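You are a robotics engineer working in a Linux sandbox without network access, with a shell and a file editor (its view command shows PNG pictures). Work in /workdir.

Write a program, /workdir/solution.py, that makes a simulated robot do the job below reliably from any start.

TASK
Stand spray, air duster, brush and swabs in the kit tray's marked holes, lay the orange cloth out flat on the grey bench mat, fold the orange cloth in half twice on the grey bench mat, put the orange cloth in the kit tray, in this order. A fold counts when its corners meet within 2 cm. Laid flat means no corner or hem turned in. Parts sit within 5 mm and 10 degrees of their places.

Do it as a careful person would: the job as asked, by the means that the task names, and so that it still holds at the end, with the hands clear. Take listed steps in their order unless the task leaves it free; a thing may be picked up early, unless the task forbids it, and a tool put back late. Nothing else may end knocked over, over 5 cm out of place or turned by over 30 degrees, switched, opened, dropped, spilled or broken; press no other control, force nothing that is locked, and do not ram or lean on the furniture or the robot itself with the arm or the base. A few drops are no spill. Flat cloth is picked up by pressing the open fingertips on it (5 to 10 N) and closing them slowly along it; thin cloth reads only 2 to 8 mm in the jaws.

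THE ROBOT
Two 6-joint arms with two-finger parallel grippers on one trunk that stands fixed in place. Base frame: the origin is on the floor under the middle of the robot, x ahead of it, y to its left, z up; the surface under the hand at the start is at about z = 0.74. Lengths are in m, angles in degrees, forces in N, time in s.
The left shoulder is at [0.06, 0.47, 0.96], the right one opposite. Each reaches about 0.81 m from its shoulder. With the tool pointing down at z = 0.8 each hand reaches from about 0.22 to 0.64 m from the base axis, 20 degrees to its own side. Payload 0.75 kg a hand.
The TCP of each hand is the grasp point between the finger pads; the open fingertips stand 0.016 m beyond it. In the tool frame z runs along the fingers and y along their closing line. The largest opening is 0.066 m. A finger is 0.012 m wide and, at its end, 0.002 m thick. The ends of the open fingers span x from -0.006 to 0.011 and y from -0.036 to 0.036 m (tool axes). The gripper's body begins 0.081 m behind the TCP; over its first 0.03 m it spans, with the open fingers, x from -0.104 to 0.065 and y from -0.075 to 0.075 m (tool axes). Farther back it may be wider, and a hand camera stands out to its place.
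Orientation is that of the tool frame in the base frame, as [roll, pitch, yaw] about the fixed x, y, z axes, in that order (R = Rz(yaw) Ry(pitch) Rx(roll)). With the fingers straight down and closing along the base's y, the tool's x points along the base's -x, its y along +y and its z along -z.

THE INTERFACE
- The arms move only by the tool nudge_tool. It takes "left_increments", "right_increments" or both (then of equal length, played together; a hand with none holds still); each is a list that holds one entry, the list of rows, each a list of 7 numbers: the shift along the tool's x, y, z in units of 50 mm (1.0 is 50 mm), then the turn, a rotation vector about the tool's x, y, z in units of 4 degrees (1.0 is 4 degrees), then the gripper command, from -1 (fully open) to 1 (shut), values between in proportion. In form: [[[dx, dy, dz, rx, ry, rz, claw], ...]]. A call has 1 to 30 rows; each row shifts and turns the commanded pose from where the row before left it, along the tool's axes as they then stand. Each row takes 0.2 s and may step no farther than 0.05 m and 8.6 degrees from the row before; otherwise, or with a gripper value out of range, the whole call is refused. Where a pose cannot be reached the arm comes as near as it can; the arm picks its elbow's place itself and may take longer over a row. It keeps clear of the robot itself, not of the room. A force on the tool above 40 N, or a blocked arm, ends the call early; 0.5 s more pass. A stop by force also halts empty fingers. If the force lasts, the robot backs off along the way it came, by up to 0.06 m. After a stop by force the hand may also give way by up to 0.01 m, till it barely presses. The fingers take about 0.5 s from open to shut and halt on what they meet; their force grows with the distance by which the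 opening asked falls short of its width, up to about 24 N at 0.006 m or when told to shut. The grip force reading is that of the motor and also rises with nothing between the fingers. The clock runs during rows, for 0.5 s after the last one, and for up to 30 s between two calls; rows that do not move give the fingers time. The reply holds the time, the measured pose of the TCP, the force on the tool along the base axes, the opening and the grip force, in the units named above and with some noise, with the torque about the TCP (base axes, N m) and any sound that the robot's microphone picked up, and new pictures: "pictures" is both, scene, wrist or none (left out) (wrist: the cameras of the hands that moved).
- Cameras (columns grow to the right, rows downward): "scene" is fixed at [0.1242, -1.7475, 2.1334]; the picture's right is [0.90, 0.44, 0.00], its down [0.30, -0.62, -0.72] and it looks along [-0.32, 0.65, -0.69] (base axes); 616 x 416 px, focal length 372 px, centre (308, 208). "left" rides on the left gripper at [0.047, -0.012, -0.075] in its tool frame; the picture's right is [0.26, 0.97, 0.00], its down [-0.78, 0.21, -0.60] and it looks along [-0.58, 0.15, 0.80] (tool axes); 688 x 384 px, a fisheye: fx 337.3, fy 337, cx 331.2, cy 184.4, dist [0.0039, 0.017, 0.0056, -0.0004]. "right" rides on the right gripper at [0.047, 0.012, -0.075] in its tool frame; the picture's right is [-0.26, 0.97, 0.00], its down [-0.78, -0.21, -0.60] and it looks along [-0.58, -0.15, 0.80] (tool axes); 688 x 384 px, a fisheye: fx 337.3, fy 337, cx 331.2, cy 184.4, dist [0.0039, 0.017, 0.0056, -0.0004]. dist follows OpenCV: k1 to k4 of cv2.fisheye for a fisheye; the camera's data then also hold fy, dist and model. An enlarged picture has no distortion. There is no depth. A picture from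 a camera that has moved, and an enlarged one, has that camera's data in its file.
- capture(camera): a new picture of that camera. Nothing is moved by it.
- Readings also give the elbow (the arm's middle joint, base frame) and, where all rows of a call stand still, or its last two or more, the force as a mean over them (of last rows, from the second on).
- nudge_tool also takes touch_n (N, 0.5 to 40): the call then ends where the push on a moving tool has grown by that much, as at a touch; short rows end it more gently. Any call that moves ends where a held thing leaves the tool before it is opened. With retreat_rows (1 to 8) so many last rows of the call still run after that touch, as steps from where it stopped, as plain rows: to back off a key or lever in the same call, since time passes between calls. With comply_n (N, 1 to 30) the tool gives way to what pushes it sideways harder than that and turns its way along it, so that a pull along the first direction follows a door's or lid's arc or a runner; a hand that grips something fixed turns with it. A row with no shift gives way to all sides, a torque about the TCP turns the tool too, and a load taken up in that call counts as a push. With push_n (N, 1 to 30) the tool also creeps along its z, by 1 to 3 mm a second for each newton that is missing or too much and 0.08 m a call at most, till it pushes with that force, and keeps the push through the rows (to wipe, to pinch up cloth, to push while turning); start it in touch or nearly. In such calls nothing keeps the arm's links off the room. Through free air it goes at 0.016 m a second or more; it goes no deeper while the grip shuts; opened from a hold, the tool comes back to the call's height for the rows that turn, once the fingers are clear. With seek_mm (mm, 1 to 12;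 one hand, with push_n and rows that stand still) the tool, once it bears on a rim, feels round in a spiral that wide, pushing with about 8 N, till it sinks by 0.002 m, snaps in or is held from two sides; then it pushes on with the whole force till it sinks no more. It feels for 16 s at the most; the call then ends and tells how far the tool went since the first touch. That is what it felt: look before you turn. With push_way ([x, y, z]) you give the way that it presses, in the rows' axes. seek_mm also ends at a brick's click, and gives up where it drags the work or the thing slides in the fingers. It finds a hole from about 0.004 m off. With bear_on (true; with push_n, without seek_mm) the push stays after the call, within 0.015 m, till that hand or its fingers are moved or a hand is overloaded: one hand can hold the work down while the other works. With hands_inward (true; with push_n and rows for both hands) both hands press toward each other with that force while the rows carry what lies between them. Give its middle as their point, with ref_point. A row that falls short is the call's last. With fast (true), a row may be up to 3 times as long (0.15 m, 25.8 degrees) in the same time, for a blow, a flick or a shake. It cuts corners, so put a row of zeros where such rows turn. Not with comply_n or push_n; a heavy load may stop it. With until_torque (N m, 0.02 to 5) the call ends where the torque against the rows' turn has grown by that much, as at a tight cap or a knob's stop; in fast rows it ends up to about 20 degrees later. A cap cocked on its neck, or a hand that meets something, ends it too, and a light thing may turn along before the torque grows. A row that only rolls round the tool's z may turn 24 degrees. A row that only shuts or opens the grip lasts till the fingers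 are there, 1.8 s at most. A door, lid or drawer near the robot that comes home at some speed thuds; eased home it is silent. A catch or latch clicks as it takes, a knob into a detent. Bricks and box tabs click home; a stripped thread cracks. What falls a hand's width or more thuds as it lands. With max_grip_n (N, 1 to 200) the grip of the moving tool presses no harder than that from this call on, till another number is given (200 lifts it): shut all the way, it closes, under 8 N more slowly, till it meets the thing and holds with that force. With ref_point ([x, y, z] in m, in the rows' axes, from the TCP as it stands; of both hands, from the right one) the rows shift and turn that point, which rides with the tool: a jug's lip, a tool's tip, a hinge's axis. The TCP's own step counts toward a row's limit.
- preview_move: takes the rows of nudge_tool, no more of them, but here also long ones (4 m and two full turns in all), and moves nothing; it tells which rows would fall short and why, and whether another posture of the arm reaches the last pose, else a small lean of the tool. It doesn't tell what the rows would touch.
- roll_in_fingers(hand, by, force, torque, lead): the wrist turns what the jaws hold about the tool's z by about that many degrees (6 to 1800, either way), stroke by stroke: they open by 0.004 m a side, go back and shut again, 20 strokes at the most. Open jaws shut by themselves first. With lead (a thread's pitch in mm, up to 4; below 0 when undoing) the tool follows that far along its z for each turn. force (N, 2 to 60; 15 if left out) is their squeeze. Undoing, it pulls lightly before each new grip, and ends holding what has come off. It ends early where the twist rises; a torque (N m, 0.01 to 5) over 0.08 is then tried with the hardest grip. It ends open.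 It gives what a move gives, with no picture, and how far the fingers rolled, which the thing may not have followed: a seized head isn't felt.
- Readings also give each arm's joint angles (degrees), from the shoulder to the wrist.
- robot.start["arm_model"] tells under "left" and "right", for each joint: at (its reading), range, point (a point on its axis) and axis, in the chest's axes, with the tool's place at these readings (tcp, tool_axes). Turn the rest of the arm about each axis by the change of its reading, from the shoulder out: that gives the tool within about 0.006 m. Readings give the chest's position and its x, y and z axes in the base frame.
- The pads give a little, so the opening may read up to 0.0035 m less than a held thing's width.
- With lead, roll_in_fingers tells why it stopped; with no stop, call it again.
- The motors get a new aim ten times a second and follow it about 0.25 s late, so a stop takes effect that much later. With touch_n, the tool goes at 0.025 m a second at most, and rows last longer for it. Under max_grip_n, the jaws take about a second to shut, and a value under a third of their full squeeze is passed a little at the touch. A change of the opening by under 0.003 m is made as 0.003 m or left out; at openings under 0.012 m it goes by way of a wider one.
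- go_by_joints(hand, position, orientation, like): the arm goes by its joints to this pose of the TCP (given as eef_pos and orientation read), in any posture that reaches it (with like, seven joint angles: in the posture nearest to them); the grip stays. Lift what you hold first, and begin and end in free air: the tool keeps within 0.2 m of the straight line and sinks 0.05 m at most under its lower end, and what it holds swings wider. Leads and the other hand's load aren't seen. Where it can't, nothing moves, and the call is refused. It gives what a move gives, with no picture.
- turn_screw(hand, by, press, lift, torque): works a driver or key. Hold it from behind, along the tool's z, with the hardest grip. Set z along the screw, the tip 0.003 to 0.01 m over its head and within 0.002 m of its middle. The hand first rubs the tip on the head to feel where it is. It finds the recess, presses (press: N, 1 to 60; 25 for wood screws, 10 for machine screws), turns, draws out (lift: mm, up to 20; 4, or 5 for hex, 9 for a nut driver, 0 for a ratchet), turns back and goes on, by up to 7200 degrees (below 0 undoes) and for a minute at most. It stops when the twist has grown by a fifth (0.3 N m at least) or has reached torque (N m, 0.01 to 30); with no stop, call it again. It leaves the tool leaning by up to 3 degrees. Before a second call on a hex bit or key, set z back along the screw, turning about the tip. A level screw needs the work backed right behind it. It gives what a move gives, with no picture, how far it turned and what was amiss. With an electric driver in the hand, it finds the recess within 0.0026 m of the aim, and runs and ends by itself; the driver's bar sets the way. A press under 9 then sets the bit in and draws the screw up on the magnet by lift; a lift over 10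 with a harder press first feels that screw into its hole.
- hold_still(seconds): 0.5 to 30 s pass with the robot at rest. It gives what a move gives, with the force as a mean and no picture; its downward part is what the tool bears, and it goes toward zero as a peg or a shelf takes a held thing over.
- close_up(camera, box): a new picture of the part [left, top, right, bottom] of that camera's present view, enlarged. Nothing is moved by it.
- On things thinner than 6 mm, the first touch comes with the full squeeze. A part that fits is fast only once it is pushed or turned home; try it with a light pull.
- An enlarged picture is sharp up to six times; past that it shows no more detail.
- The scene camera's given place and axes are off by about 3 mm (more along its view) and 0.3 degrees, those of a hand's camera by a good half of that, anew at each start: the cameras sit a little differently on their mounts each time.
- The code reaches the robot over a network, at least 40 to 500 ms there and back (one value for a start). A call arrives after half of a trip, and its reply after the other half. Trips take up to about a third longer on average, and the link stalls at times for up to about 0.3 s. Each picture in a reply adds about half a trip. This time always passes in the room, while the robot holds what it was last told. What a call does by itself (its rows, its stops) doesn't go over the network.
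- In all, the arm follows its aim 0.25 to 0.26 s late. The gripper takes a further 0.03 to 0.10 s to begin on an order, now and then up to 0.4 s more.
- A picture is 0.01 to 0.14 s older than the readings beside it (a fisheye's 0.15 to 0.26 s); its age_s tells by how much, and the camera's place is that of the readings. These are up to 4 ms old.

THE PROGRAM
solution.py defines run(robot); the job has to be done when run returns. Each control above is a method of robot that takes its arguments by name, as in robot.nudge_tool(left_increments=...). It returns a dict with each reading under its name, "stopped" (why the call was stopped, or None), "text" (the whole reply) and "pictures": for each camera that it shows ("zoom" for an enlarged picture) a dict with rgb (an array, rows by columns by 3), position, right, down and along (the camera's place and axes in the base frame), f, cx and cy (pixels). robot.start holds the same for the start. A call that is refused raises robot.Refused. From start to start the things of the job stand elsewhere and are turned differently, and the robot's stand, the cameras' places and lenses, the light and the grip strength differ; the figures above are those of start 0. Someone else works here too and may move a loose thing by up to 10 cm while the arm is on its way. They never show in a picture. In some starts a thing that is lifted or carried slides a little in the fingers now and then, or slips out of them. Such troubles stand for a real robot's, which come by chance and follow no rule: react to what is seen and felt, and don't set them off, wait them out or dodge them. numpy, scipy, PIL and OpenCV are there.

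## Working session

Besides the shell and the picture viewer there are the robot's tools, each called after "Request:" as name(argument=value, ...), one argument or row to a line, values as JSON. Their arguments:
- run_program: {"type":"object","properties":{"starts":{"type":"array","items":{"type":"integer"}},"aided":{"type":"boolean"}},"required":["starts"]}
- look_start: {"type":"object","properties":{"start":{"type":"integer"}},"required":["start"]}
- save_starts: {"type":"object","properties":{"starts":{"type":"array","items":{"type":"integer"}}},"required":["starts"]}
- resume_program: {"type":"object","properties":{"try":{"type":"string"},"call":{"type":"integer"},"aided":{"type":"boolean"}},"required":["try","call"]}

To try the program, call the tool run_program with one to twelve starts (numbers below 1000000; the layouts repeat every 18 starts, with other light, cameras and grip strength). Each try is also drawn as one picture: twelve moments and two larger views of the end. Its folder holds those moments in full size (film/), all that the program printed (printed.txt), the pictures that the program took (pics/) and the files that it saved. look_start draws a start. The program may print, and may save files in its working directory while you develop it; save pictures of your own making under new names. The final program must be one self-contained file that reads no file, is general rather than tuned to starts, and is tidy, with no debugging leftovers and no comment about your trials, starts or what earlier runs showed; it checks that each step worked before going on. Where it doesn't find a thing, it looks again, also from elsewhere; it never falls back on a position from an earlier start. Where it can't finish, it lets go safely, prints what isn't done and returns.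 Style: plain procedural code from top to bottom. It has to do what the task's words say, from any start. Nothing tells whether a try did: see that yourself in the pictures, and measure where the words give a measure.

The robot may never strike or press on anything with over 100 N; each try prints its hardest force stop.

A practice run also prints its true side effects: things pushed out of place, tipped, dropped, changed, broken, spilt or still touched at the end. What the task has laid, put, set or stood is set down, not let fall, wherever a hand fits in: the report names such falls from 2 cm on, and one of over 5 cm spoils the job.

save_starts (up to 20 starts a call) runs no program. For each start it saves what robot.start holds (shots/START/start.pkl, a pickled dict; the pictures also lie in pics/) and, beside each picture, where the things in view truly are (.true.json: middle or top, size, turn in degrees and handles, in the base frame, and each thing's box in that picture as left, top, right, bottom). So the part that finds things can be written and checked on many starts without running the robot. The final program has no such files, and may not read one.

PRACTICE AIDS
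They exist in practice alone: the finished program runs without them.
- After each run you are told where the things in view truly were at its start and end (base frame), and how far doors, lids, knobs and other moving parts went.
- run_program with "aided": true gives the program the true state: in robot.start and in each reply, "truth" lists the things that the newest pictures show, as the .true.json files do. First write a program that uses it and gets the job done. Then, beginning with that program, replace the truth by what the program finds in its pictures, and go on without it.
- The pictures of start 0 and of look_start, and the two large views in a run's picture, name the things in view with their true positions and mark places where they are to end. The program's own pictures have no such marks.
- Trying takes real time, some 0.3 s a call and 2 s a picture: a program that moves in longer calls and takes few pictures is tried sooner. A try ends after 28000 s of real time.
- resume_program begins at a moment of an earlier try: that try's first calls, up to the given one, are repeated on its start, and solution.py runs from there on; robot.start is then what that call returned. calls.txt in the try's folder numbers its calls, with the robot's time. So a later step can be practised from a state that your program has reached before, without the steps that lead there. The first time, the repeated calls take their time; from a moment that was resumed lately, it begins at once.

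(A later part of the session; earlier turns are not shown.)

```bash
cd /workdir && wc -l dev/src/*.py dev/*.py
```

```text
   189 dev/src/p10_base.py
   118 dev/src/p20_move.py
   350 dev/src/p30_look.py
    34 dev/src/p35_survey.py
   166 dev/src/p40_things.py
   137 dev/src/p45_room.py
   351 dev/src/p50_items.py
    73 dev/src/p60_outline.py
   216 dev/src/p65_pinch.py
   309 dev/src/p70_cloth.py
    29 dev/src/p80_run.py
    23 dev/an1.py
    17 dev/an10.py
    25 dev/an11.py
    32 dev/an12.py
    32 dev/an13.py
    19 dev/an14.py
    18 dev/an15.py
     6 dev/an16.py
    11 dev/an17.py
    26 dev/an18.py
    11 dev/an19.py
    61 dev/an2.py
    18 dev/an20.py
    23 dev/an21.py
    11 dev/an22.py
    27 dev/an23.py
    15 dev/an24.py
     7 dev/an25.py
    14 dev/an3.py
    88 dev/an4.py
    42 dev/an5.py
    81 dev/an6.py
    31 dev/an7.py
    22 dev/an8.py
    36 dev/an9.py
    63 dev/base0.py
    12 dev/build.py
   116 dev/devtools.py
    11 dev/e1.py
    22 dev/e10.py
    35 dev/e11.py
    18 dev/e12.py
    24 dev/e13.py
    13 dev/e14.py
    46 dev/e15.py
    47 dev/e16.py
    45 dev/e17.py
    16 dev/e2.py
    46 dev/e3.py
    23 dev/e4.py
    10 dev/e5.py
    22 dev/e6.py
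    57 dev/e7.py
    42 dev/e8.py
    47 dev/e9.py
    75 dev/edges.py
   109 dev/ex.py
   281 dev/ex2.py
    36 dev/geo.py
    10 dev/lg.py
  2088 dev/lib.py
    18 dev/looks.py
    16 dev/mont.py
    30 dev/off.py
    12 dev/r_all.py
     7 dev/r_cloth.py
     9 dev/r_fold2.py
    36 dev/shp.py
    18 dev/t_cal.py
  6128 total
```

```bash
cd /workdir && cat dev/src/p10_base.py dev/src/p20_move.py
```

```text
"""Stands four cleaning things in the kit tray, spreads the cloth, folds it twice and stows it.

The arms' readings are first calibrated against the mat's edges and the tray's holes; all
places below are in that corrected base frame.
"""
from itertools import combinations, permutations, product
from types import SimpleNamespace as Bag

import cv2
import numpy as np
from scipy.ndimage import gaussian_filter1d, maximum_filter1d
from scipy.optimize import least_squares
from scipy.spatial.transform import Rotation

# ---------------------------------------------------------------- dimensions (m)

HANDS = ("left", "right")
SIDE = {"left": 1, "right": -1}
OTHER = {"left": "right", "right": "left"}
SHOULDER = {hand: np.array([0.06, 0.47 * SIDE[hand], 0.96]) for hand in HANDS}
UPPER_ARM, FOREARM, HAND_LENGTH = 0.3059, 0.300, 0.1997
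JOINT_RANGE = np.array([(-175, 175), (-182, -8.8), (-9, 166), (-175, 175), (-105, 126), (-175, 175)])
TIP = 0.016
OPEN = 0.066
UP = np.array([0.0, 0.0, 1.0])
DOWN = np.diag([-1.0, 1.0, -1.0])

TABLE = 0.74
MAT_HALF = (0.3411, 0.3718)
TRAY_HALF = (0.155, 0.111)
RACK_TOP = TABLE + 0.0344
RACK_X = (0.072, 0.1517)
RACK_HALF_WIDTH = 0.1075
TRAY_FLOOR = TABLE + 0.004
HOLE_X = 0.1163
HOLES = {"spray": (0.0787, 0.0161), "air duster": (0.0228, 0.0196),
         "brush": (-0.0314, 0.0095), "swabs": (-0.0795, 0.0130)}
PLATFORM_FRONT, PLATFORM_TOP = 0.185, 0.848

# Each item is a cylinder with a coloured band and a cap; its colour goes up to "dyed", and it is
# gripped at "grip" over its foot.
ITEMS = {"spray": Bag(radius=0.0153, band=(0.0135, 0.0689), dyed=0.068, cap=0.009, height=0.110, grip=0.060),
         "air duster": Bag(radius=0.0188, band=(0.0055, 0.0912), dyed=0.091, cap=0.012, height=0.124, grip=0.074),
         "brush": Bag(radius=0.0088, band=(0.0005, 0.0649), dyed=0.064, cap=0.009, height=0.097, grip=0.059),
         "swabs": Bag(radius=0.0122, band=(0.007, 0.0649), dyed=0.086, cap=0.013, height=0.086, grip=0.074)}

# Colours: direction in the plane of blueness and greenness, how narrow it is, and the least strength.
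COLOURS = {"spray": (-1, 2.5, 0.15), "air duster": (200, 4.0, 0.15), "brush": (88, 2.0, 0.33),
           "swabs": (287, 2.0, 0.11), "cloth": (177, 2.2, 0.22)}
# Close to, an item also mirrors the cloth, so its colour is taken less narrowly.
HELD_COLOURS = {"spray": (-1, 1.2, 0.15), "air duster": (200, 4.0, 0.15), "brush": (98, 0.7, 0.33),
                "swabs": (275, 0.7, 0.14)}

# Spread of an arm's reading errors: six joint zeros, the shift and lean of its foot, and the
# shift and turn of its camera on the mount.
ERROR_SPREAD = np.r_[np.radians([0.8, 0.8, 0.8, 3, 3, 3]), [0.012] * 3, [0.006] * 2,
                     [0.0018] * 3, [0.003] * 3]
JOINT_PLAY = np.radians(0.07)

world = Bag()


class Failed(Exception):
    """A step of the job can't be done."""


class Missed(Failed):
    """One go at a step came to nothing; after a new look it can be tried again."""


# ---------------------------------------------------------------- geometry

def unit(vector):
    vector = np.asarray(vector, float)
    return vector / np.maximum(np.linalg.norm(vector, axis=-1, keepdims=True), 1e-12)


def norm(vector):
    return np.linalg.norm(vector, axis=-1)


def turn(rotation_vector):
    return cv2.Rodrigues(np.array(rotation_vector, float))[0]


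def turn_between(first, second):
    """Rotation vector, in base axes, that takes one orientation to the other."""
    return Rotation.from_matrix(second @ first.T).as_rotvec()


def heading(degrees):
    return np.array([np.cos(np.radians(degrees)), np.sin(np.radians(degrees)), 0.0])


def bearing(vector):
    return np.degrees(np.arctan2(vector[1], vector[0]))


def at_height(point, z):
    return np.array([point[0], point[1], z])


def tool(yaw=0.0, pitch=0.0, roll=0.0):
    """Fingers down, the camera looking toward yaw; pitch swings the tips that way, roll to its left."""
    return Rotation.from_euler("xyz", [roll, -pitch, yaw], degrees=True).as_matrix() @ DOWN


def tool_angles(hand, axes):
    """Yaw, pitch and roll of the tool, the yaw within the range of the hand's wrist."""
    roll, pitch, yaw = Rotation.from_matrix(axes @ DOWN).as_euler("xyz", degrees=True)
    middle = -45 * SIDE[hand]
    return np.array([(yaw - middle + 180) % 360 - 180 + middle, -pitch, roll])


def between(hand, first, second, shares):
    """Poses on the straight way from one pose to another."""
    start, end = tool_angles(hand, first[1]), tool_angles(hand, second[1])
    return [(first[0] + share * (second[0] - first[0]), tool(*(start + share * (end - start)))) for share in shares]


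def to_base(frame, points):
    """Points given in a frame (x, y, turn about the vertical), in base coordinates."""
    return np.asarray(points, float) @ turn(UP * frame[2]).T + [frame[0], frame[1], 0]


def to_frame(frame, points):
    return (np.asarray(points, float) - [frame[0], frame[1], 0]) @ turn(UP * frame[2])


# ---------------------------------------------------------------- the arms' kinematics

def posture(hand, position, axes):
    """Joint angles, joint axes and points on them that bring the tool to a pose, elbow up."""
    shoulder = SHOULDER[hand]
    wrist = position - HAND_LENGTH * axes[:, 2]
    span = wrist - shoulder
    reach = norm(span)
    out = unit(at_height(span, 0))
    across = np.array([-out[1], out[0], 0])
    bend = (UPPER_ARM ** 2 + reach ** 2 - FOREARM ** 2) / (2 * UPPER_ARM * reach)
    rise = np.arctan2(span[2], span @ out) + np.arccos(np.clip(bend, -1, 1))
    elbow = shoulder + UPPER_ARM * (np.cos(rise) * out + np.sin(rise) * UP)
    forearm = unit(wrist - elbow)
    hinge = unit(np.cross(forearm, axes[:, 2]))
    angles = np.degrees([
        np.arctan2(out[1], out[0]), -rise, rise - np.arctan2(forearm[2], forearm @ out),
        np.arctan2(np.cross(across, hinge) @ forearm, across @ hinge),
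        np.arccos(np.clip(forearm @ axes[:, 2], -1, 1)),
        np.arctan2(np.cross(hinge, axes[:, 1]) @ axes[:, 2], hinge @ axes[:, 1])])
    return Bag(angles=angles, reach=reach, elbow=elbow, wrist=wrist,
               axes=np.array([UP, across, across, forearm, hinge, axes[:, 2]]),
               points=np.array([shoulder, shoulder, elbow, wrist, wrist, wrist]))


def correction(hand, arm, play=0.0):
    """Rotation and shift that take what is read in a posture to where it truly is."""
    error = world.error[hand]
    rotation = turn([error[9], error[10], 0])
    shift = SHOULDER[hand] - rotation @ SHOULDER[hand] + error[6:9]
    for axis, point, angle in zip(arm.axes, arm.points, error[:6] + play):
        step = turn(axis * angle)
        shift = shift + rotation @ (point - step @ point)
        rotation = rotation @ step
    return rotation, shift


def true_pose(hand, position, axes):
    rotation, shift = correction(hand, posture(hand, position, axes))
    return rotation @ position + shift, rotation @ axes


def motor_pose(hand, position, axes):
    """The pose to ask for so that the tool truly gets to this one."""
    asked = position, axes
    for _ in range(3):
        rotation, shift = correction(hand, posture(hand, *asked))
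        asked = rotation.T @ (position - shift), rotation.T @ axes
    return asked


def ease(hand, position, axes):
    """How far a pose is from the arm's limits, in degrees of joint travel; below 0 it is out of reach."""
    arm = posture(hand, np.asarray(position, float), axes)
    if arm.reach > UPPER_ARM + FOREARM:
        return -20 - 1000 * (arm.reach - UPPER_ARM - FOREARM)
    room = np.minimum(arm.angles - JOINT_RANGE[:, 0], JOINT_RANGE[:, 1] - arm.angles)
    return min(room[1], (room[[0, 3, 4, 5]] - 6).min(), (arm.angles[2] - 20) / 2, arm.angles[4] - 15)


# ---------------------------------------------------------------- moving

def reading(hand):
    axes = Rotation.from_euler("xyz", world.reply[hand + "_orientation"], degrees=True).as_matrix()
    return np.array(world.reply[hand + "_eef_pos"], float), axes


def pose(hand):
    return true_pose(hand, *reading(hand))


def opening(hand):
    return world.reply[hand + "_width"]


def force(hand):
    return np.array(world.reply.get(hand + "_mean force", world.reply[hand + "_wrist_force"]), float)


def claw(width):
    return float(np.clip(1 - 2 * width / OPEN, -1, 1))


def send(rows, **options):
    """Plays rows of (position, axes, opening) in motor terms. Returns why it stopped, or None."""
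    for first in range(0, len(next(iter(rows.values()))), 30):
        increments = {}
        for hand, poses in rows.items():
            steps = []
            for position, axes, width in poses[first:first + 30]:
                last_position, last_axes = world.command[hand]
                shift = last_axes.T @ (position - last_position) / 0.05
                twist = Rotation.from_matrix(last_axes.T @ axes).as_rotvec(degrees=True) / 4
                steps.append([*map(float, shift), *map(float, twist), claw(width)])
                world.command[hand], world.jaws[hand] = (position, axes), width
            increments[hand + "_increments"] = [steps]
        world.reply = world.robot.nudge_tool(**increments, **options)
        stopped = world.reply["stopped"]
        if stopped or "out of reach" in world.reply["text"]:
            for hand in rows:
                world.command[hand] = reading(hand)
                if not stopped:
                    recommand(hand, *reading(hand))
            return stopped or "out of reach"
    return None


def recommand(hand, position, axes):
    """Makes the commanded pose known again by asking for a pose close by as a whole."""
    try:
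        world.reply = world.robot.go_by_joints(
            hand=hand, position=position.tolist(), like=list(world.reply[hand + "_joint angles"]),
            orientation=Rotation.from_matrix(axes).as_euler("xyz", degrees=True).tolist())
        world.command[hand] = reading(hand) if world.reply["stopped"] else (position, axes)
    except world.robot.Refused:
        world.command[hand] = reading(hand)


def move(paths, step=0.035, rest=0, **options):
    """Takes one hand or both through lists of true poses, leg by leg together, in straight lines."""
    rows = {hand: [] for hand in paths}
    last = dict(world.command)
    for leg in range(max(len(path) for path in paths.values())):
        goals = {hand: path[min(leg, len(path) - 1)] for hand, path in paths.items()}
        goals = {hand: motor_pose(hand, np.asarray(goal[0], float), goal[1]) for hand, goal in goals.items()}
        count = 1
        for hand, goal in goals.items():
            yaw, pitch, roll = abs(tool_angles(hand, goal[1]) - tool_angles(hand, last[hand][1]))
            count = max(count, int(np.ceil(norm(goal[0] - last[hand][0]) / step)),
                        int(np.ceil((np.hypot(yaw, pitch) + roll) / min(8.0, 3 + 150 * step))))
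        for hand, goal in goals.items():
            rows[hand] += [(*row, world.jaws[hand])
                           for row in between(hand, last[hand], goal, np.arange(1, count + 1) / count)]
        last.update(goals)
    return send({hand: poses + poses[-1:] * rest for hand, poses in rows.items()}, **options)


def settle(goals, within=0.001, tries=4):
    """Takes up the joints' friction until the hands are at their goals."""
    for _ in range(tries):
        rows = {}
        for hand, (position, axes) in goals.items():
            wanted, now = motor_pose(hand, np.asarray(position, float), axes), reading(hand)
            shift, twist = wanted[0] - now[0], turn_between(now[1], wanted[1])
            if norm(shift) > within or norm(twist) > 10 * within:
                shift *= min(1, 0.02 / norm(shift))
                twist *= min(1, 0.05 / max(norm(twist), 1e-9))
                position, axes = world.command[hand]
                rows[hand] = [(position + shift, turn(twist) @ axes, world.jaws[hand])]
        if not rows or send(rows):
            return


def press(hand, newtons, widths, **options):
    """Presses straight down while the jaws go through these openings. Call rise() afterwards."""
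    down = [float(part) for part in pose(hand)[1].T @ -UP]
    stopped = send({hand: [(*world.command[hand], width) for width in widths]}, push_n=newtons, push_way=down, **options)
    if not stopped:
        world.command[hand] = reading(hand)[0] - 0.002 * newtons * UP, world.command[hand][1]
    return stopped


def rise(hand, goal, step=0.015):
    """Moves off after pressing, which leaves the commanded pose unknown, and makes it known again."""
    stopped = move({hand: [goal]}, step)
    position, axes = motor_pose(hand, *goal)
    if not stopped and norm(position - reading(hand)[0]) < 0.04:
        recommand(hand, position, axes)
    return stopped


def set_jaws(widths, rows=1, rest=0, **options):
    """Opens or shuts the jaws of one hand or both over some rows."""
    return send({hand: [(*world.command[hand], value) for value in
                        [*np.linspace(world.jaws[hand], width, rows + 1)[1:], *[width] * rest]]
                 for hand, width in widths.items()}, **options)
```

```bash
cd /workdir && cat dev/src/p30_look.py dev/src/p35_survey.py
```

```text
# ---------------------------------------------------------------- pictures

# Corners of a finger in the tool's axes; y counts outward from its pad.
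FINGER = np.array([(x, y, z) for xs, ys, z in (((-0.002, 0.009), (0, 0.003), TIP), ((-0.03, 0.034), (0, 0.03), -0.047))
                   for x in xs for y in ys])
WIDE, NEAR = (50, 0, 620, 100), (150, 0, 520, 60)


def look(hand, box=WIDE):
    """An enlarged picture from a hand's camera, with the camera's true place."""
    picture = world.robot.close_up(camera=hand, box=[float(edge) for edge in box])["pictures"]["zoom"]
    return make_view(hand, picture)


def make_view(hand, picture):
    left, _, right = np.linalg.svd(np.column_stack([picture["right"], picture["down"], picture["along"]]))
    view = Bag(hand=hand, f=picture["f"], centre=np.array([picture["cx"], picture["cy"]]) - 0.5,
               read=(np.array(picture["position"], float), left @ right), tool=reading(hand),
               arm=posture(hand, *reading(hand)), play=np.zeros(6), marks=[], tints={})
    view.rgb = cv2.GaussianBlur(np.asarray(picture["rgb"], np.float32), (0, 0), 0.7)
    logs = np.log(view.rgb + 12)
    view.grey, view.light = view.rgb.mean(2), logs.mean(2)
    view.blueness = logs[..., 2] - logs[..., 0]
    view.greenness = logs[..., 1] - (logs[..., 0] + logs[..., 2]) / 2
    fingers = np.zeros(view.grey.shape, np.uint8)
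    view.position, view.axes = view.read
    for side in (-1, 1):
        corners = view.tool[0] + ((FINGER + [0, opening(hand) / 2, 0]) * [1, side, 1]) @ view.tool[1].T
        cv2.fillConvexPoly(fingers, cv2.convexHull(np.round(project(view, corners)).astype(np.int32)), 1)
    view.clear = (cv2.distanceTransform(1 - fingers, cv2.DIST_L2, 3) > 0.035 * view.f).astype(np.float32)
    place_view(view)
    return view


def place_view(view):
    rotation, shift = correction(view.hand, view.arm, view.play)
    error, (position, axes) = world.error[view.hand], view.read
    view.position = rotation @ (position + axes @ error[11:14]) + shift
    view.axes = rotation @ axes @ turn(error[14:17])


def project(view, points):
    """Pixels of points; those behind the camera land far outside the picture."""
    seen = (np.asarray(points, float) - view.position) @ view.axes
    return np.clip(view.f * seen[..., :2] / np.maximum(seen[..., 2:], 1e-4) + view.centre, -3e4, 3e4)


def camera_rays(view, pixels):
    pixels = np.asarray(pixels, float)
    return np.concatenate([(pixels - view.centre) / view.f, np.ones(pixels.shape[:-1] + (1,))], -1)


def on_level(view, pixels, z):
    """Where the pixels' rays meet the height z."""
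    rays = camera_rays(view, pixels) @ view.axes.T
    return view.position + rays * ((z - view.position[2]) / np.minimum(rays[..., 2], -1e-3))[..., None]


def sample(layer, pixels):
    """A picture layer's values at pixels, 0 outside it."""
    flat = np.asarray(pixels, np.float32).reshape(-1, 2)
    padded = np.pad(flat, ((0, -len(flat) % 1000), (0, 0))).reshape(-1, 1000, 2)
    values = cv2.remap(layer, padded, None, cv2.INTER_LINEAR)
    return values.reshape(-1, *layer.shape[2:])[:len(flat)].reshape(pixels.shape[:-1] + layer.shape[2:])


def level_grid(low, high, z, cell):
    """Points of a level grid; its rows run with x and its columns with y."""
    x, y = np.meshgrid(np.arange(low[0], high[0], cell), np.arange(low[1], high[1], cell), indexing="ij")
    return np.stack([x, y, np.full(x.shape, z)], -1)


def mat_colour(view):
    """Brightness, blueness and greenness of the mat: the commonest light, dull colour on the bench."""
    frame, half = (world.mat, 0.3) if world.mat is not None else ((0.5, -0.03, 0), 0.22)
    pixels = project(view, to_base(frame, level_grid((-half, -half), (half, half), TABLE, 0.005)))
    values = np.stack([sample(layer, pixels) for layer in (view.grey, view.blueness, view.greenness)], -1)
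    usable = (sample(view.clear, pixels) > 0.99) & (abs(values[..., 1]) < 0.45) & (abs(values[..., 2]) < 0.15)
    if usable.sum() < 30:
        return np.array([np.percentile(view.grey, 75), 0.1, 0.0])
    values = values[usable]
    return np.median(values[values[:, 0] > 0.7 * np.percentile(values[:, 0], 85)], 0)


def tint(view, name, colours=COLOURS):
    """How strongly each pixel has a thing's colour; it counts as that colour from 1 on."""
    if name not in view.tints:
        angle, narrow, least = colours[name]
        x, y, _ = heading(angle).astype(np.float32)
        blue, green = view.blueness - world.cast[view.hand][1], view.greenness - world.cast[view.hand][2]
        view.tints[name] = ((x * blue + y * green - narrow * abs(x * green - y * blue)) / least).astype(np.float32)
    return view.tints[name]


def profiles(view, points, normals, reach, width, tangents=None):
    """Pixels on short lines across an edge at its points, and the pixels per metre across it."""
    pixels = project(view, points)
    tangents = np.cross(UP, normals) if tangents is None else tangents
    along = unit(project(view, points + 1e-3 * tangents) - pixels)
    across = along[:, ::-1] * [-1, 1]
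    scale = ((project(view, points + 1e-3 * normals) - pixels) * across).sum(1) * 1e3
    across *= np.where(scale < 0, -1, 1)[:, None]
    offsets, sideways = np.arange(-reach - 5, reach + 5.1, 0.5), np.arange(-width, width + 0.1)
    grid = (pixels[:, None, None] + offsets[:, None, None] * across[:, None, None]
            + sideways[:, None] * along[:, None, None])
    return grid, abs(scale)


def peaks(response, grid, least):
    """Which profiles have a clear peak, and its pixel on each."""
    rows = np.arange(len(response))
    index = response[:, 10:-10].argmax(1) + 10
    before, top, after = (response[rows, index + step] for step in (-1, 0, 1))
    good = (top > least) & (before > 0) & (after > 0) & (top >= before) & (top >= after)
    share = np.clip(0.5 * (before - after) / (before - 2 * top + after - 1e-9), -0.5, 0.5)
    middle = grid[:, :, grid.shape[2] // 2]
    return good, middle[rows, index] + share[:, None] * (middle[rows, index + 1] - middle[rows, index])


def slope(values, sigma=1.4):
    """Change per pixel along profiles sampled every half pixel."""
    return 2 * gaussian_filter1d(values, sigma, axis=1, order=1)


# ---------------------------------------------------------------- the mat, the tray and calibration

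MAT_SIDES = [(np.array(normal, float), half) for normal, half in
             (((1, 0, 0), MAT_HALF[0]), ((-1, 0, 0), MAT_HALF[0]),
              ((0, 1, 0), MAT_HALF[1]), ((0, -1, 0), MAT_HALF[1]))]


def add_marks(view, thing, pixels, points, normals, scale):
    """Notes pixels that lie on edges of the mat or the tray; points and normals are in its frame."""
    if len(pixels):
        normals = np.broadcast_to(normals, (len(pixels), 3))
        points = np.broadcast_to(points, (len(pixels), 3))
        view.marks.append(Bag(thing=thing, rays=camera_rays(view, pixels), normals=normals,
                              offsets=(points * normals).sum(1), z=points[0, 2], scale=scale))


def search_mat_edges(view):
    """Marks the longest straight border of the mat's colour on each side, wherever it is."""
    cell = 0.0025
    grid = level_grid((0.0, -0.7), (1.1, 0.65), TABLE, cell)
    pixels = project(view, grid)
    grey, blueness, greenness, clear = (cv2.GaussianBlur(sample(layer, pixels), (0, 0), 0.8) for layer in
                                        (view.grey, view.blueness, view.greenness, view.clear))
    colour = mat_colour(view)
    lit = (clear > 0.99) & (grey > 0.5 * colour[0])
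    like = (lit & (abs(blueness - colour[1]) < 0.1) & (abs(greenness - colour[2]) < 0.05)).astype(np.float32)
    view.marks, found = [], []
    for normal, half in MAT_SIDES:
        axis, sign = int(abs(normal[1])), int(normal.sum())
        inner, outer = np.roll(blueness, 2 * sign, axis), np.roll(blueness, -sign, axis)
        deep = np.roll(cv2.blur(like, (3, 15) if axis == 0 else (15, 3)), 10 * sign, axis) > 0.8
        edge = deep & lit & (inner - outer > 0.05) & (inner - outer < 0.5) & np.roll(clear > 0.99, -3 * sign, axis)
        edge &= np.roll(blueness, -3 * sign, axis) > colour[1] - 0.7
        points = grid[edge]
        best = np.zeros(len(points), bool)
        for lean in np.arange(-0.25, 0.25, 0.01) if len(points) else ():
            bins = np.floor((points[:, axis] + lean * points[:, 1 - axis] + 2) / cell).astype(int)
            near = abs(bins - np.convolve(np.bincount(bins), np.ones(3), "same").argmax()) <= 1
            best = near if near.sum() > best.sum() else best
        if len(np.unique(points[best, 1 - axis])) * cell > 0.1:
            chosen = np.flatnonzero(best)[::20]
            add_marks(view, "mat", pixels[edge][chosen], at_height(normal * half, TABLE), normal, 250.0)
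            found.append((axis, np.median(points[best, axis]) - sign * half))
    return found


def mark_mat_edges(view, reach):
    """Marks the mat's edges near where they are expected: its border is less blue than the mat."""
    brightness = mat_colour(view)[0]
    for normal, half in MAT_SIDES:
        local = at_height(normal * half, TABLE) + np.linspace(-0.33, 0.33, 45)[:, None] * np.cross(UP, normal)
        normals = np.tile(turn(UP * world.mat[2]) @ normal, (len(local), 1))
        grid, scale = profiles(view, to_base(world.mat, local), normals, reach, 4)
        grey, blueness = (sample(layer, grid).mean(2) for layer in (view.grey, view.blueness))
        lit = (np.roll(grey, 7, 1) > 0.5 * brightness) & (np.roll(grey, -2, 1) > 0.5 * brightness)
        good, pixels = peaks(-slope(blueness) * lit, grid, 0.018)
        good &= sample(view.clear, grid).min((1, 2)) > 0.99
        if good.sum() > 4:
            add_marks(view, "mat", pixels[good], local[good], normal, scale[good])


def mark_rack(view, reach):
    """Marks the rims of the tray's empty holes and the long edges of the rack that holds them."""
    angles = np.linspace(0, 2 * np.pi, 24, endpoint=False)
    ring = np.column_stack([np.cos(angles), np.sin(angles), 0 * angles])
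    length = np.linspace(-0.095, 0.095, 16)[:, None] * [0, 1, 0]
    forward = np.tile([1.0, 0, 0], (16, 1))
    edges = [([HOLE_X, y, RACK_TOP] + radius * ring, ring, 1, 1)
             for name, (y, radius) in HOLES.items() if name not in world.filled]
    camera_x = to_frame(world.tray, view.position)[0]
    if camera_x < RACK_X[1] - 0.03:
        edges.append(([RACK_X[1], 0, RACK_TOP] + length, forward, 1, 3))
    if camera_x < RACK_X[0] - 0.02:
        edges.append(([RACK_X[0], 0, RACK_TOP] + length, forward, 1, 3))
    for local, normals, sign, width in edges:
        grid, scale = profiles(view, to_base(world.tray, local), normals @ turn(UP * world.tray[2]).T, reach, width)
        good, pixels = peaks(sign * slope(sample(view.light, grid).mean(2), 1.2), grid, 0.045)
        good &= sample(view.clear, grid).min((1, 2)) > 0.99
        if good.mean() > 0.4:
            add_marks(view, "tray", pixels[good], local[good], normals[good], scale[good])


def mark_errors(view):
    """How many pixels a view's marks are off, and how that changes with each unknown."""
    misses, slopes = [], []
    for mark in view.marks:
        frame = getattr(world, mark.thing)
        rays = mark.rays @ view.axes.T
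        points = view.position + rays * ((mark.z - view.position[2]) / rays[:, 2])[:, None]
        normals = mark.normals @ turn(UP * frame[2]).T
        lever = points - [frame[0], frame[1], 0]
        pull = normals - UP * ((normals * rays).sum(1) / rays[:, 2])[:, None]
        own = np.column_stack(
            [(np.cross(axis, points - point) * pull).sum(1) for axis, point in zip(view.arm.axes, view.arm.points)]
            + [pull, np.cross(points - SHOULDER[view.hand], pull)[:, :2], pull @ view.axes,
               np.cross(points - view.position, pull) @ view.axes])
        rows = np.zeros((len(points), 40))
        first = 17 * HANDS.index(view.hand)
        rows[:, first:first + 17] = own
        first = 34 if mark.thing == "mat" else 37
        rows[:, first:first + 3] = -np.column_stack([normals[:, :2], np.cross(lever, normals)[:, 2]])
        misses.append(((lever * normals).sum(1) - mark.offsets) * mark.scale)
        slopes.append(rows * np.reshape(mark.scale, (-1, 1)))
    return np.concatenate(misses), np.concatenate(slopes)


def adjust(views, tolerance, free=slice(0, 40), rounds=4):
    """Fits the arms' errors and the places of mat and tray to the marks. Returns their covariance."""
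    views = [view for view in views if view.marks]
    spread = np.r_[ERROR_SPREAD, ERROR_SPREAD, [1.0] * 6]
    for _ in range(rounds):
        matrix = np.diag(spread ** -2)
        vector = -np.r_[world.error["left"], world.error["right"], np.zeros(6)] / spread ** 2
        plays = []
        for view in views:
            misses, slopes = mark_errors(view)
            weights = 1 / (1 + (misses / tolerance) ** 2) / max(tolerance, 0.6) ** 2
            joints = slopes[:, 17 * HANDS.index(view.hand):][:, :6]
            inverse = np.linalg.inv(joints.T @ (joints * weights[:, None]) + np.eye(6) / JOINT_PLAY ** 2)
            own = -joints.T @ (weights * misses) - view.play / JOINT_PLAY ** 2
            shared = slopes.T @ (joints * weights[:, None])
            matrix += slopes.T @ (slopes * weights[:, None]) - shared @ inverse @ shared.T
            vector += -slopes.T @ (weights * misses) - shared @ inverse @ own
            plays.append((inverse, own, shared))
        change = np.zeros(40)
        change[free] = np.linalg.solve(matrix[free, free], vector[free])
        world.error = {"left": world.error["left"] + change[:17], "right": world.error["right"] + change[17:34]}
        world.mat = world.mat + change[34:37]
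        if world.tray is not None:
            world.tray = world.tray + change[37:]
        for view, (inverse, own, shared) in zip(views, plays):
            view.play = view.play + inverse @ (own - shared.T @ change)
            place_view(view)
    return np.linalg.inv(matrix[free, free])


def plan_view(views, low, high, z, cell, layer):
    """The mean of a layer over the views, seen from above, and where any view shows it."""
    grid = level_grid(low, high, z, cell)
    total, weight = np.zeros(grid.shape[:2], np.float32), np.zeros(grid.shape[:2], np.float32)
    for view in views:
        pixels = project(view, grid)
        share = (sample(view.clear, pixels) > 0.99) * (unit(view.position - grid)[..., 2] ** 6).astype(np.float32)
        total += share * sample(layer(view), pixels)
        weight += share
    return grid, total / np.maximum(weight, 1e-6), weight > 1e-3


def tray_picture(local):
    """How bright the tray and the mat round it look from above, against the mat."""
    x, y = local[..., 0], local[..., 1]
    picture = np.where((abs(x) < TRAY_HALF[0]) & (abs(y) < TRAY_HALF[1]), 0.45, 1.0)
    for hole_y, radius in HOLES.values():
        picture[np.hypot(x - HOLE_X, y - hole_y) < radius] = 0.2
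        picture[(abs(x - 0.081) < 0.004) & (abs(y - hole_y) < 0.016)] = 0.9
    return picture.astype(np.float32)


def search_tray(views):
    """The tray's frame, by sliding and turning its picture over the bench; None if nothing fits."""
    def shade(view):
        return np.where(view.blueness < -0.5, 1, np.minimum(view.grey / mat_colour(view)[0], 1)).astype(np.float32)

    def best_fit(centre, reach, cell, yaws, middle, half):
        grid, seen, known = plan_view(views, centre - reach, centre + reach, RACK_TOP, cell, shade)
        known = known.astype(np.float32)
        size = np.hypot(*half)
        patch = level_grid((-size, -size), (size, size), 0, cell)
        fits = []
        for yaw in yaws:
            local = to_frame((0, 0, yaw), patch)
            window = ((abs(local[..., 0]) < half[0]) & (abs(local[..., 1]) < half[1])).astype(np.float32)
            picture = tray_picture(local + middle) * window
            count, own, own2, other, other2, both = (cv2.matchTemplate(a, b, cv2.TM_CCORR) for a, b in (
                (known, window), (known, picture), (known, picture ** 2), (seen * known, window),
                (seen ** 2 * known, window), (seen * known, picture)))
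            count = np.maximum(count, 1)
            spread = np.maximum(own2 - own ** 2 / count, 1e-2) * np.maximum(other2 - other ** 2 / count, 1e-2)
            score = (both - own * other / count) / np.sqrt(spread) * np.minimum(count / window.sum() / 0.6, 1)
            place = grid[np.unravel_index(score.argmax(), score.shape)] + size - turn(UP * yaw) @ middle
            fits.append((score.max(), place[0], place[1], yaw))
        return max(fits)

    _, x, y, yaw = best_fit(world.mat[:2], 0.55, 0.005, np.radians(np.arange(-90, 90, 4)),
                            np.zeros(3), np.add(TRAY_HALF, 0.018))
    middle = np.array([0.118, 0, 0])
    score, *frame = max(best_fit(to_base((x, y, way), middle)[:2], 0.16, 0.0015,
                                 way + np.radians(np.arange(-4, 4.1, 1)), middle, (0.05, 0.12))
                        for way in (yaw, yaw + np.pi))
    return np.array(frame) if score > 0.6 else None


def fit_calibration(views):
    """Finds the mat, the tray and the arms' errors from the views. Returns whether they are sure."""
    world.error = {hand: np.zeros(17) for hand in HANDS}
    world.mat = world.tray = None
    edges = []
    for view in views:
        view.play = np.zeros(6)
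        place_view(view)
        edges += search_mat_edges(view)
    centres = [[value for axis, value in edges if axis == wanted] for wanted in (0, 1)]
    if not all(centres):
        return False
    world.mat = np.array([np.median(centres[0]), np.median(centres[1]), 0])
    for tolerance in (10, 5, 2.5, 1.2):
        adjust(views, tolerance)
    for reach, tolerance in ((8, 2), (4, 1), (5, 1), (3, 0.5)):
        if reach == 5:
            world.tray = search_tray([view for view in views if view.hand == "right"])
            if world.tray is None:
                return False
        for view in views:
            place_view(view)
            view.marks = []
            mark_mat_edges(view, reach)
            if world.tray is not None:
                mark_rack(view, reach)
        covariance = adjust(views, tolerance)
    wrists = np.sqrt(np.diag(covariance))[[3, 4, 5, 20, 21, 22]]
    misses = np.concatenate([mark_errors(view)[0] for view in views if view.marks])
    world.cast = {hand: np.median([mat_colour(view) for view in views if view.hand == hand], 0) for hand in HANDS}
    world.debug = (np.degrees(wrists).round(2), np.median(abs(misses)), len(misses))  #DEV
    return wrists.max() < np.radians(0.5) and np.median(abs(misses)) < 0.5


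# Poses of the left hand for the first look round (x, y, z, yaw, pitch, roll); the right one mirrors them.
SURVEY = [(0.33, 0.14, 1.06, 0, 15, 0), (0.31, 0.15, 0.98, -38, 0, -15), (0.36, 0.30, 1.05, -45, 20, 10),
          (0.50, 0.29, 0.98, -10, 10, -20), (0.45, 0.22, 1.02, 40, 22, 10), (0.34, 0.28, 0.97, 35, -10, -10),
          (0.42, 0.20, 0.96, 5, -10, 16)]
SECOND_SURVEY = [(0.53, 0.24, 1.05, 15, 28, -10), (0.36, 0.36, 1.06, 25, 10, 15), (0.30, 0.22, 1.06, -20, -15, 0),
                 (0.42, 0.15, 1.0, -55, 10, -8)]


def mirrored(hand, x, y, z, yaw, pitch, roll):
    return np.array([x, y * SIDE[hand], z]), tool(yaw * SIDE[hand], pitch, roll * SIDE[hand])


def begin(robot):
    world.robot, world.reply = robot, robot.start
    world.error = {hand: np.zeros(17) for hand in HANDS}
    world.command = {hand: reading(hand) for hand in HANDS}
    world.jaws = {hand: OPEN for hand in HANDS}
    world.mat = world.tray = None
    world.filled, world.places, world.held, world.heap = set(), {}, {}, []


def calibrate():
    """Looks round with both hands until the mat, the tray and the arms' errors are known."""
    views = []
    for poses in (SURVEY, SECOND_SURVEY):
        for place in poses:
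            move({hand: [mirrored(hand, *place)] for hand in HANDS}, rest=1)
            views += [look(hand) for hand in HANDS]
        if fit_calibration(views):
            return views
        world.error = {hand: np.zeros(17) for hand in HANDS}
    raise Failed("the mat and the kit tray were not found")
```

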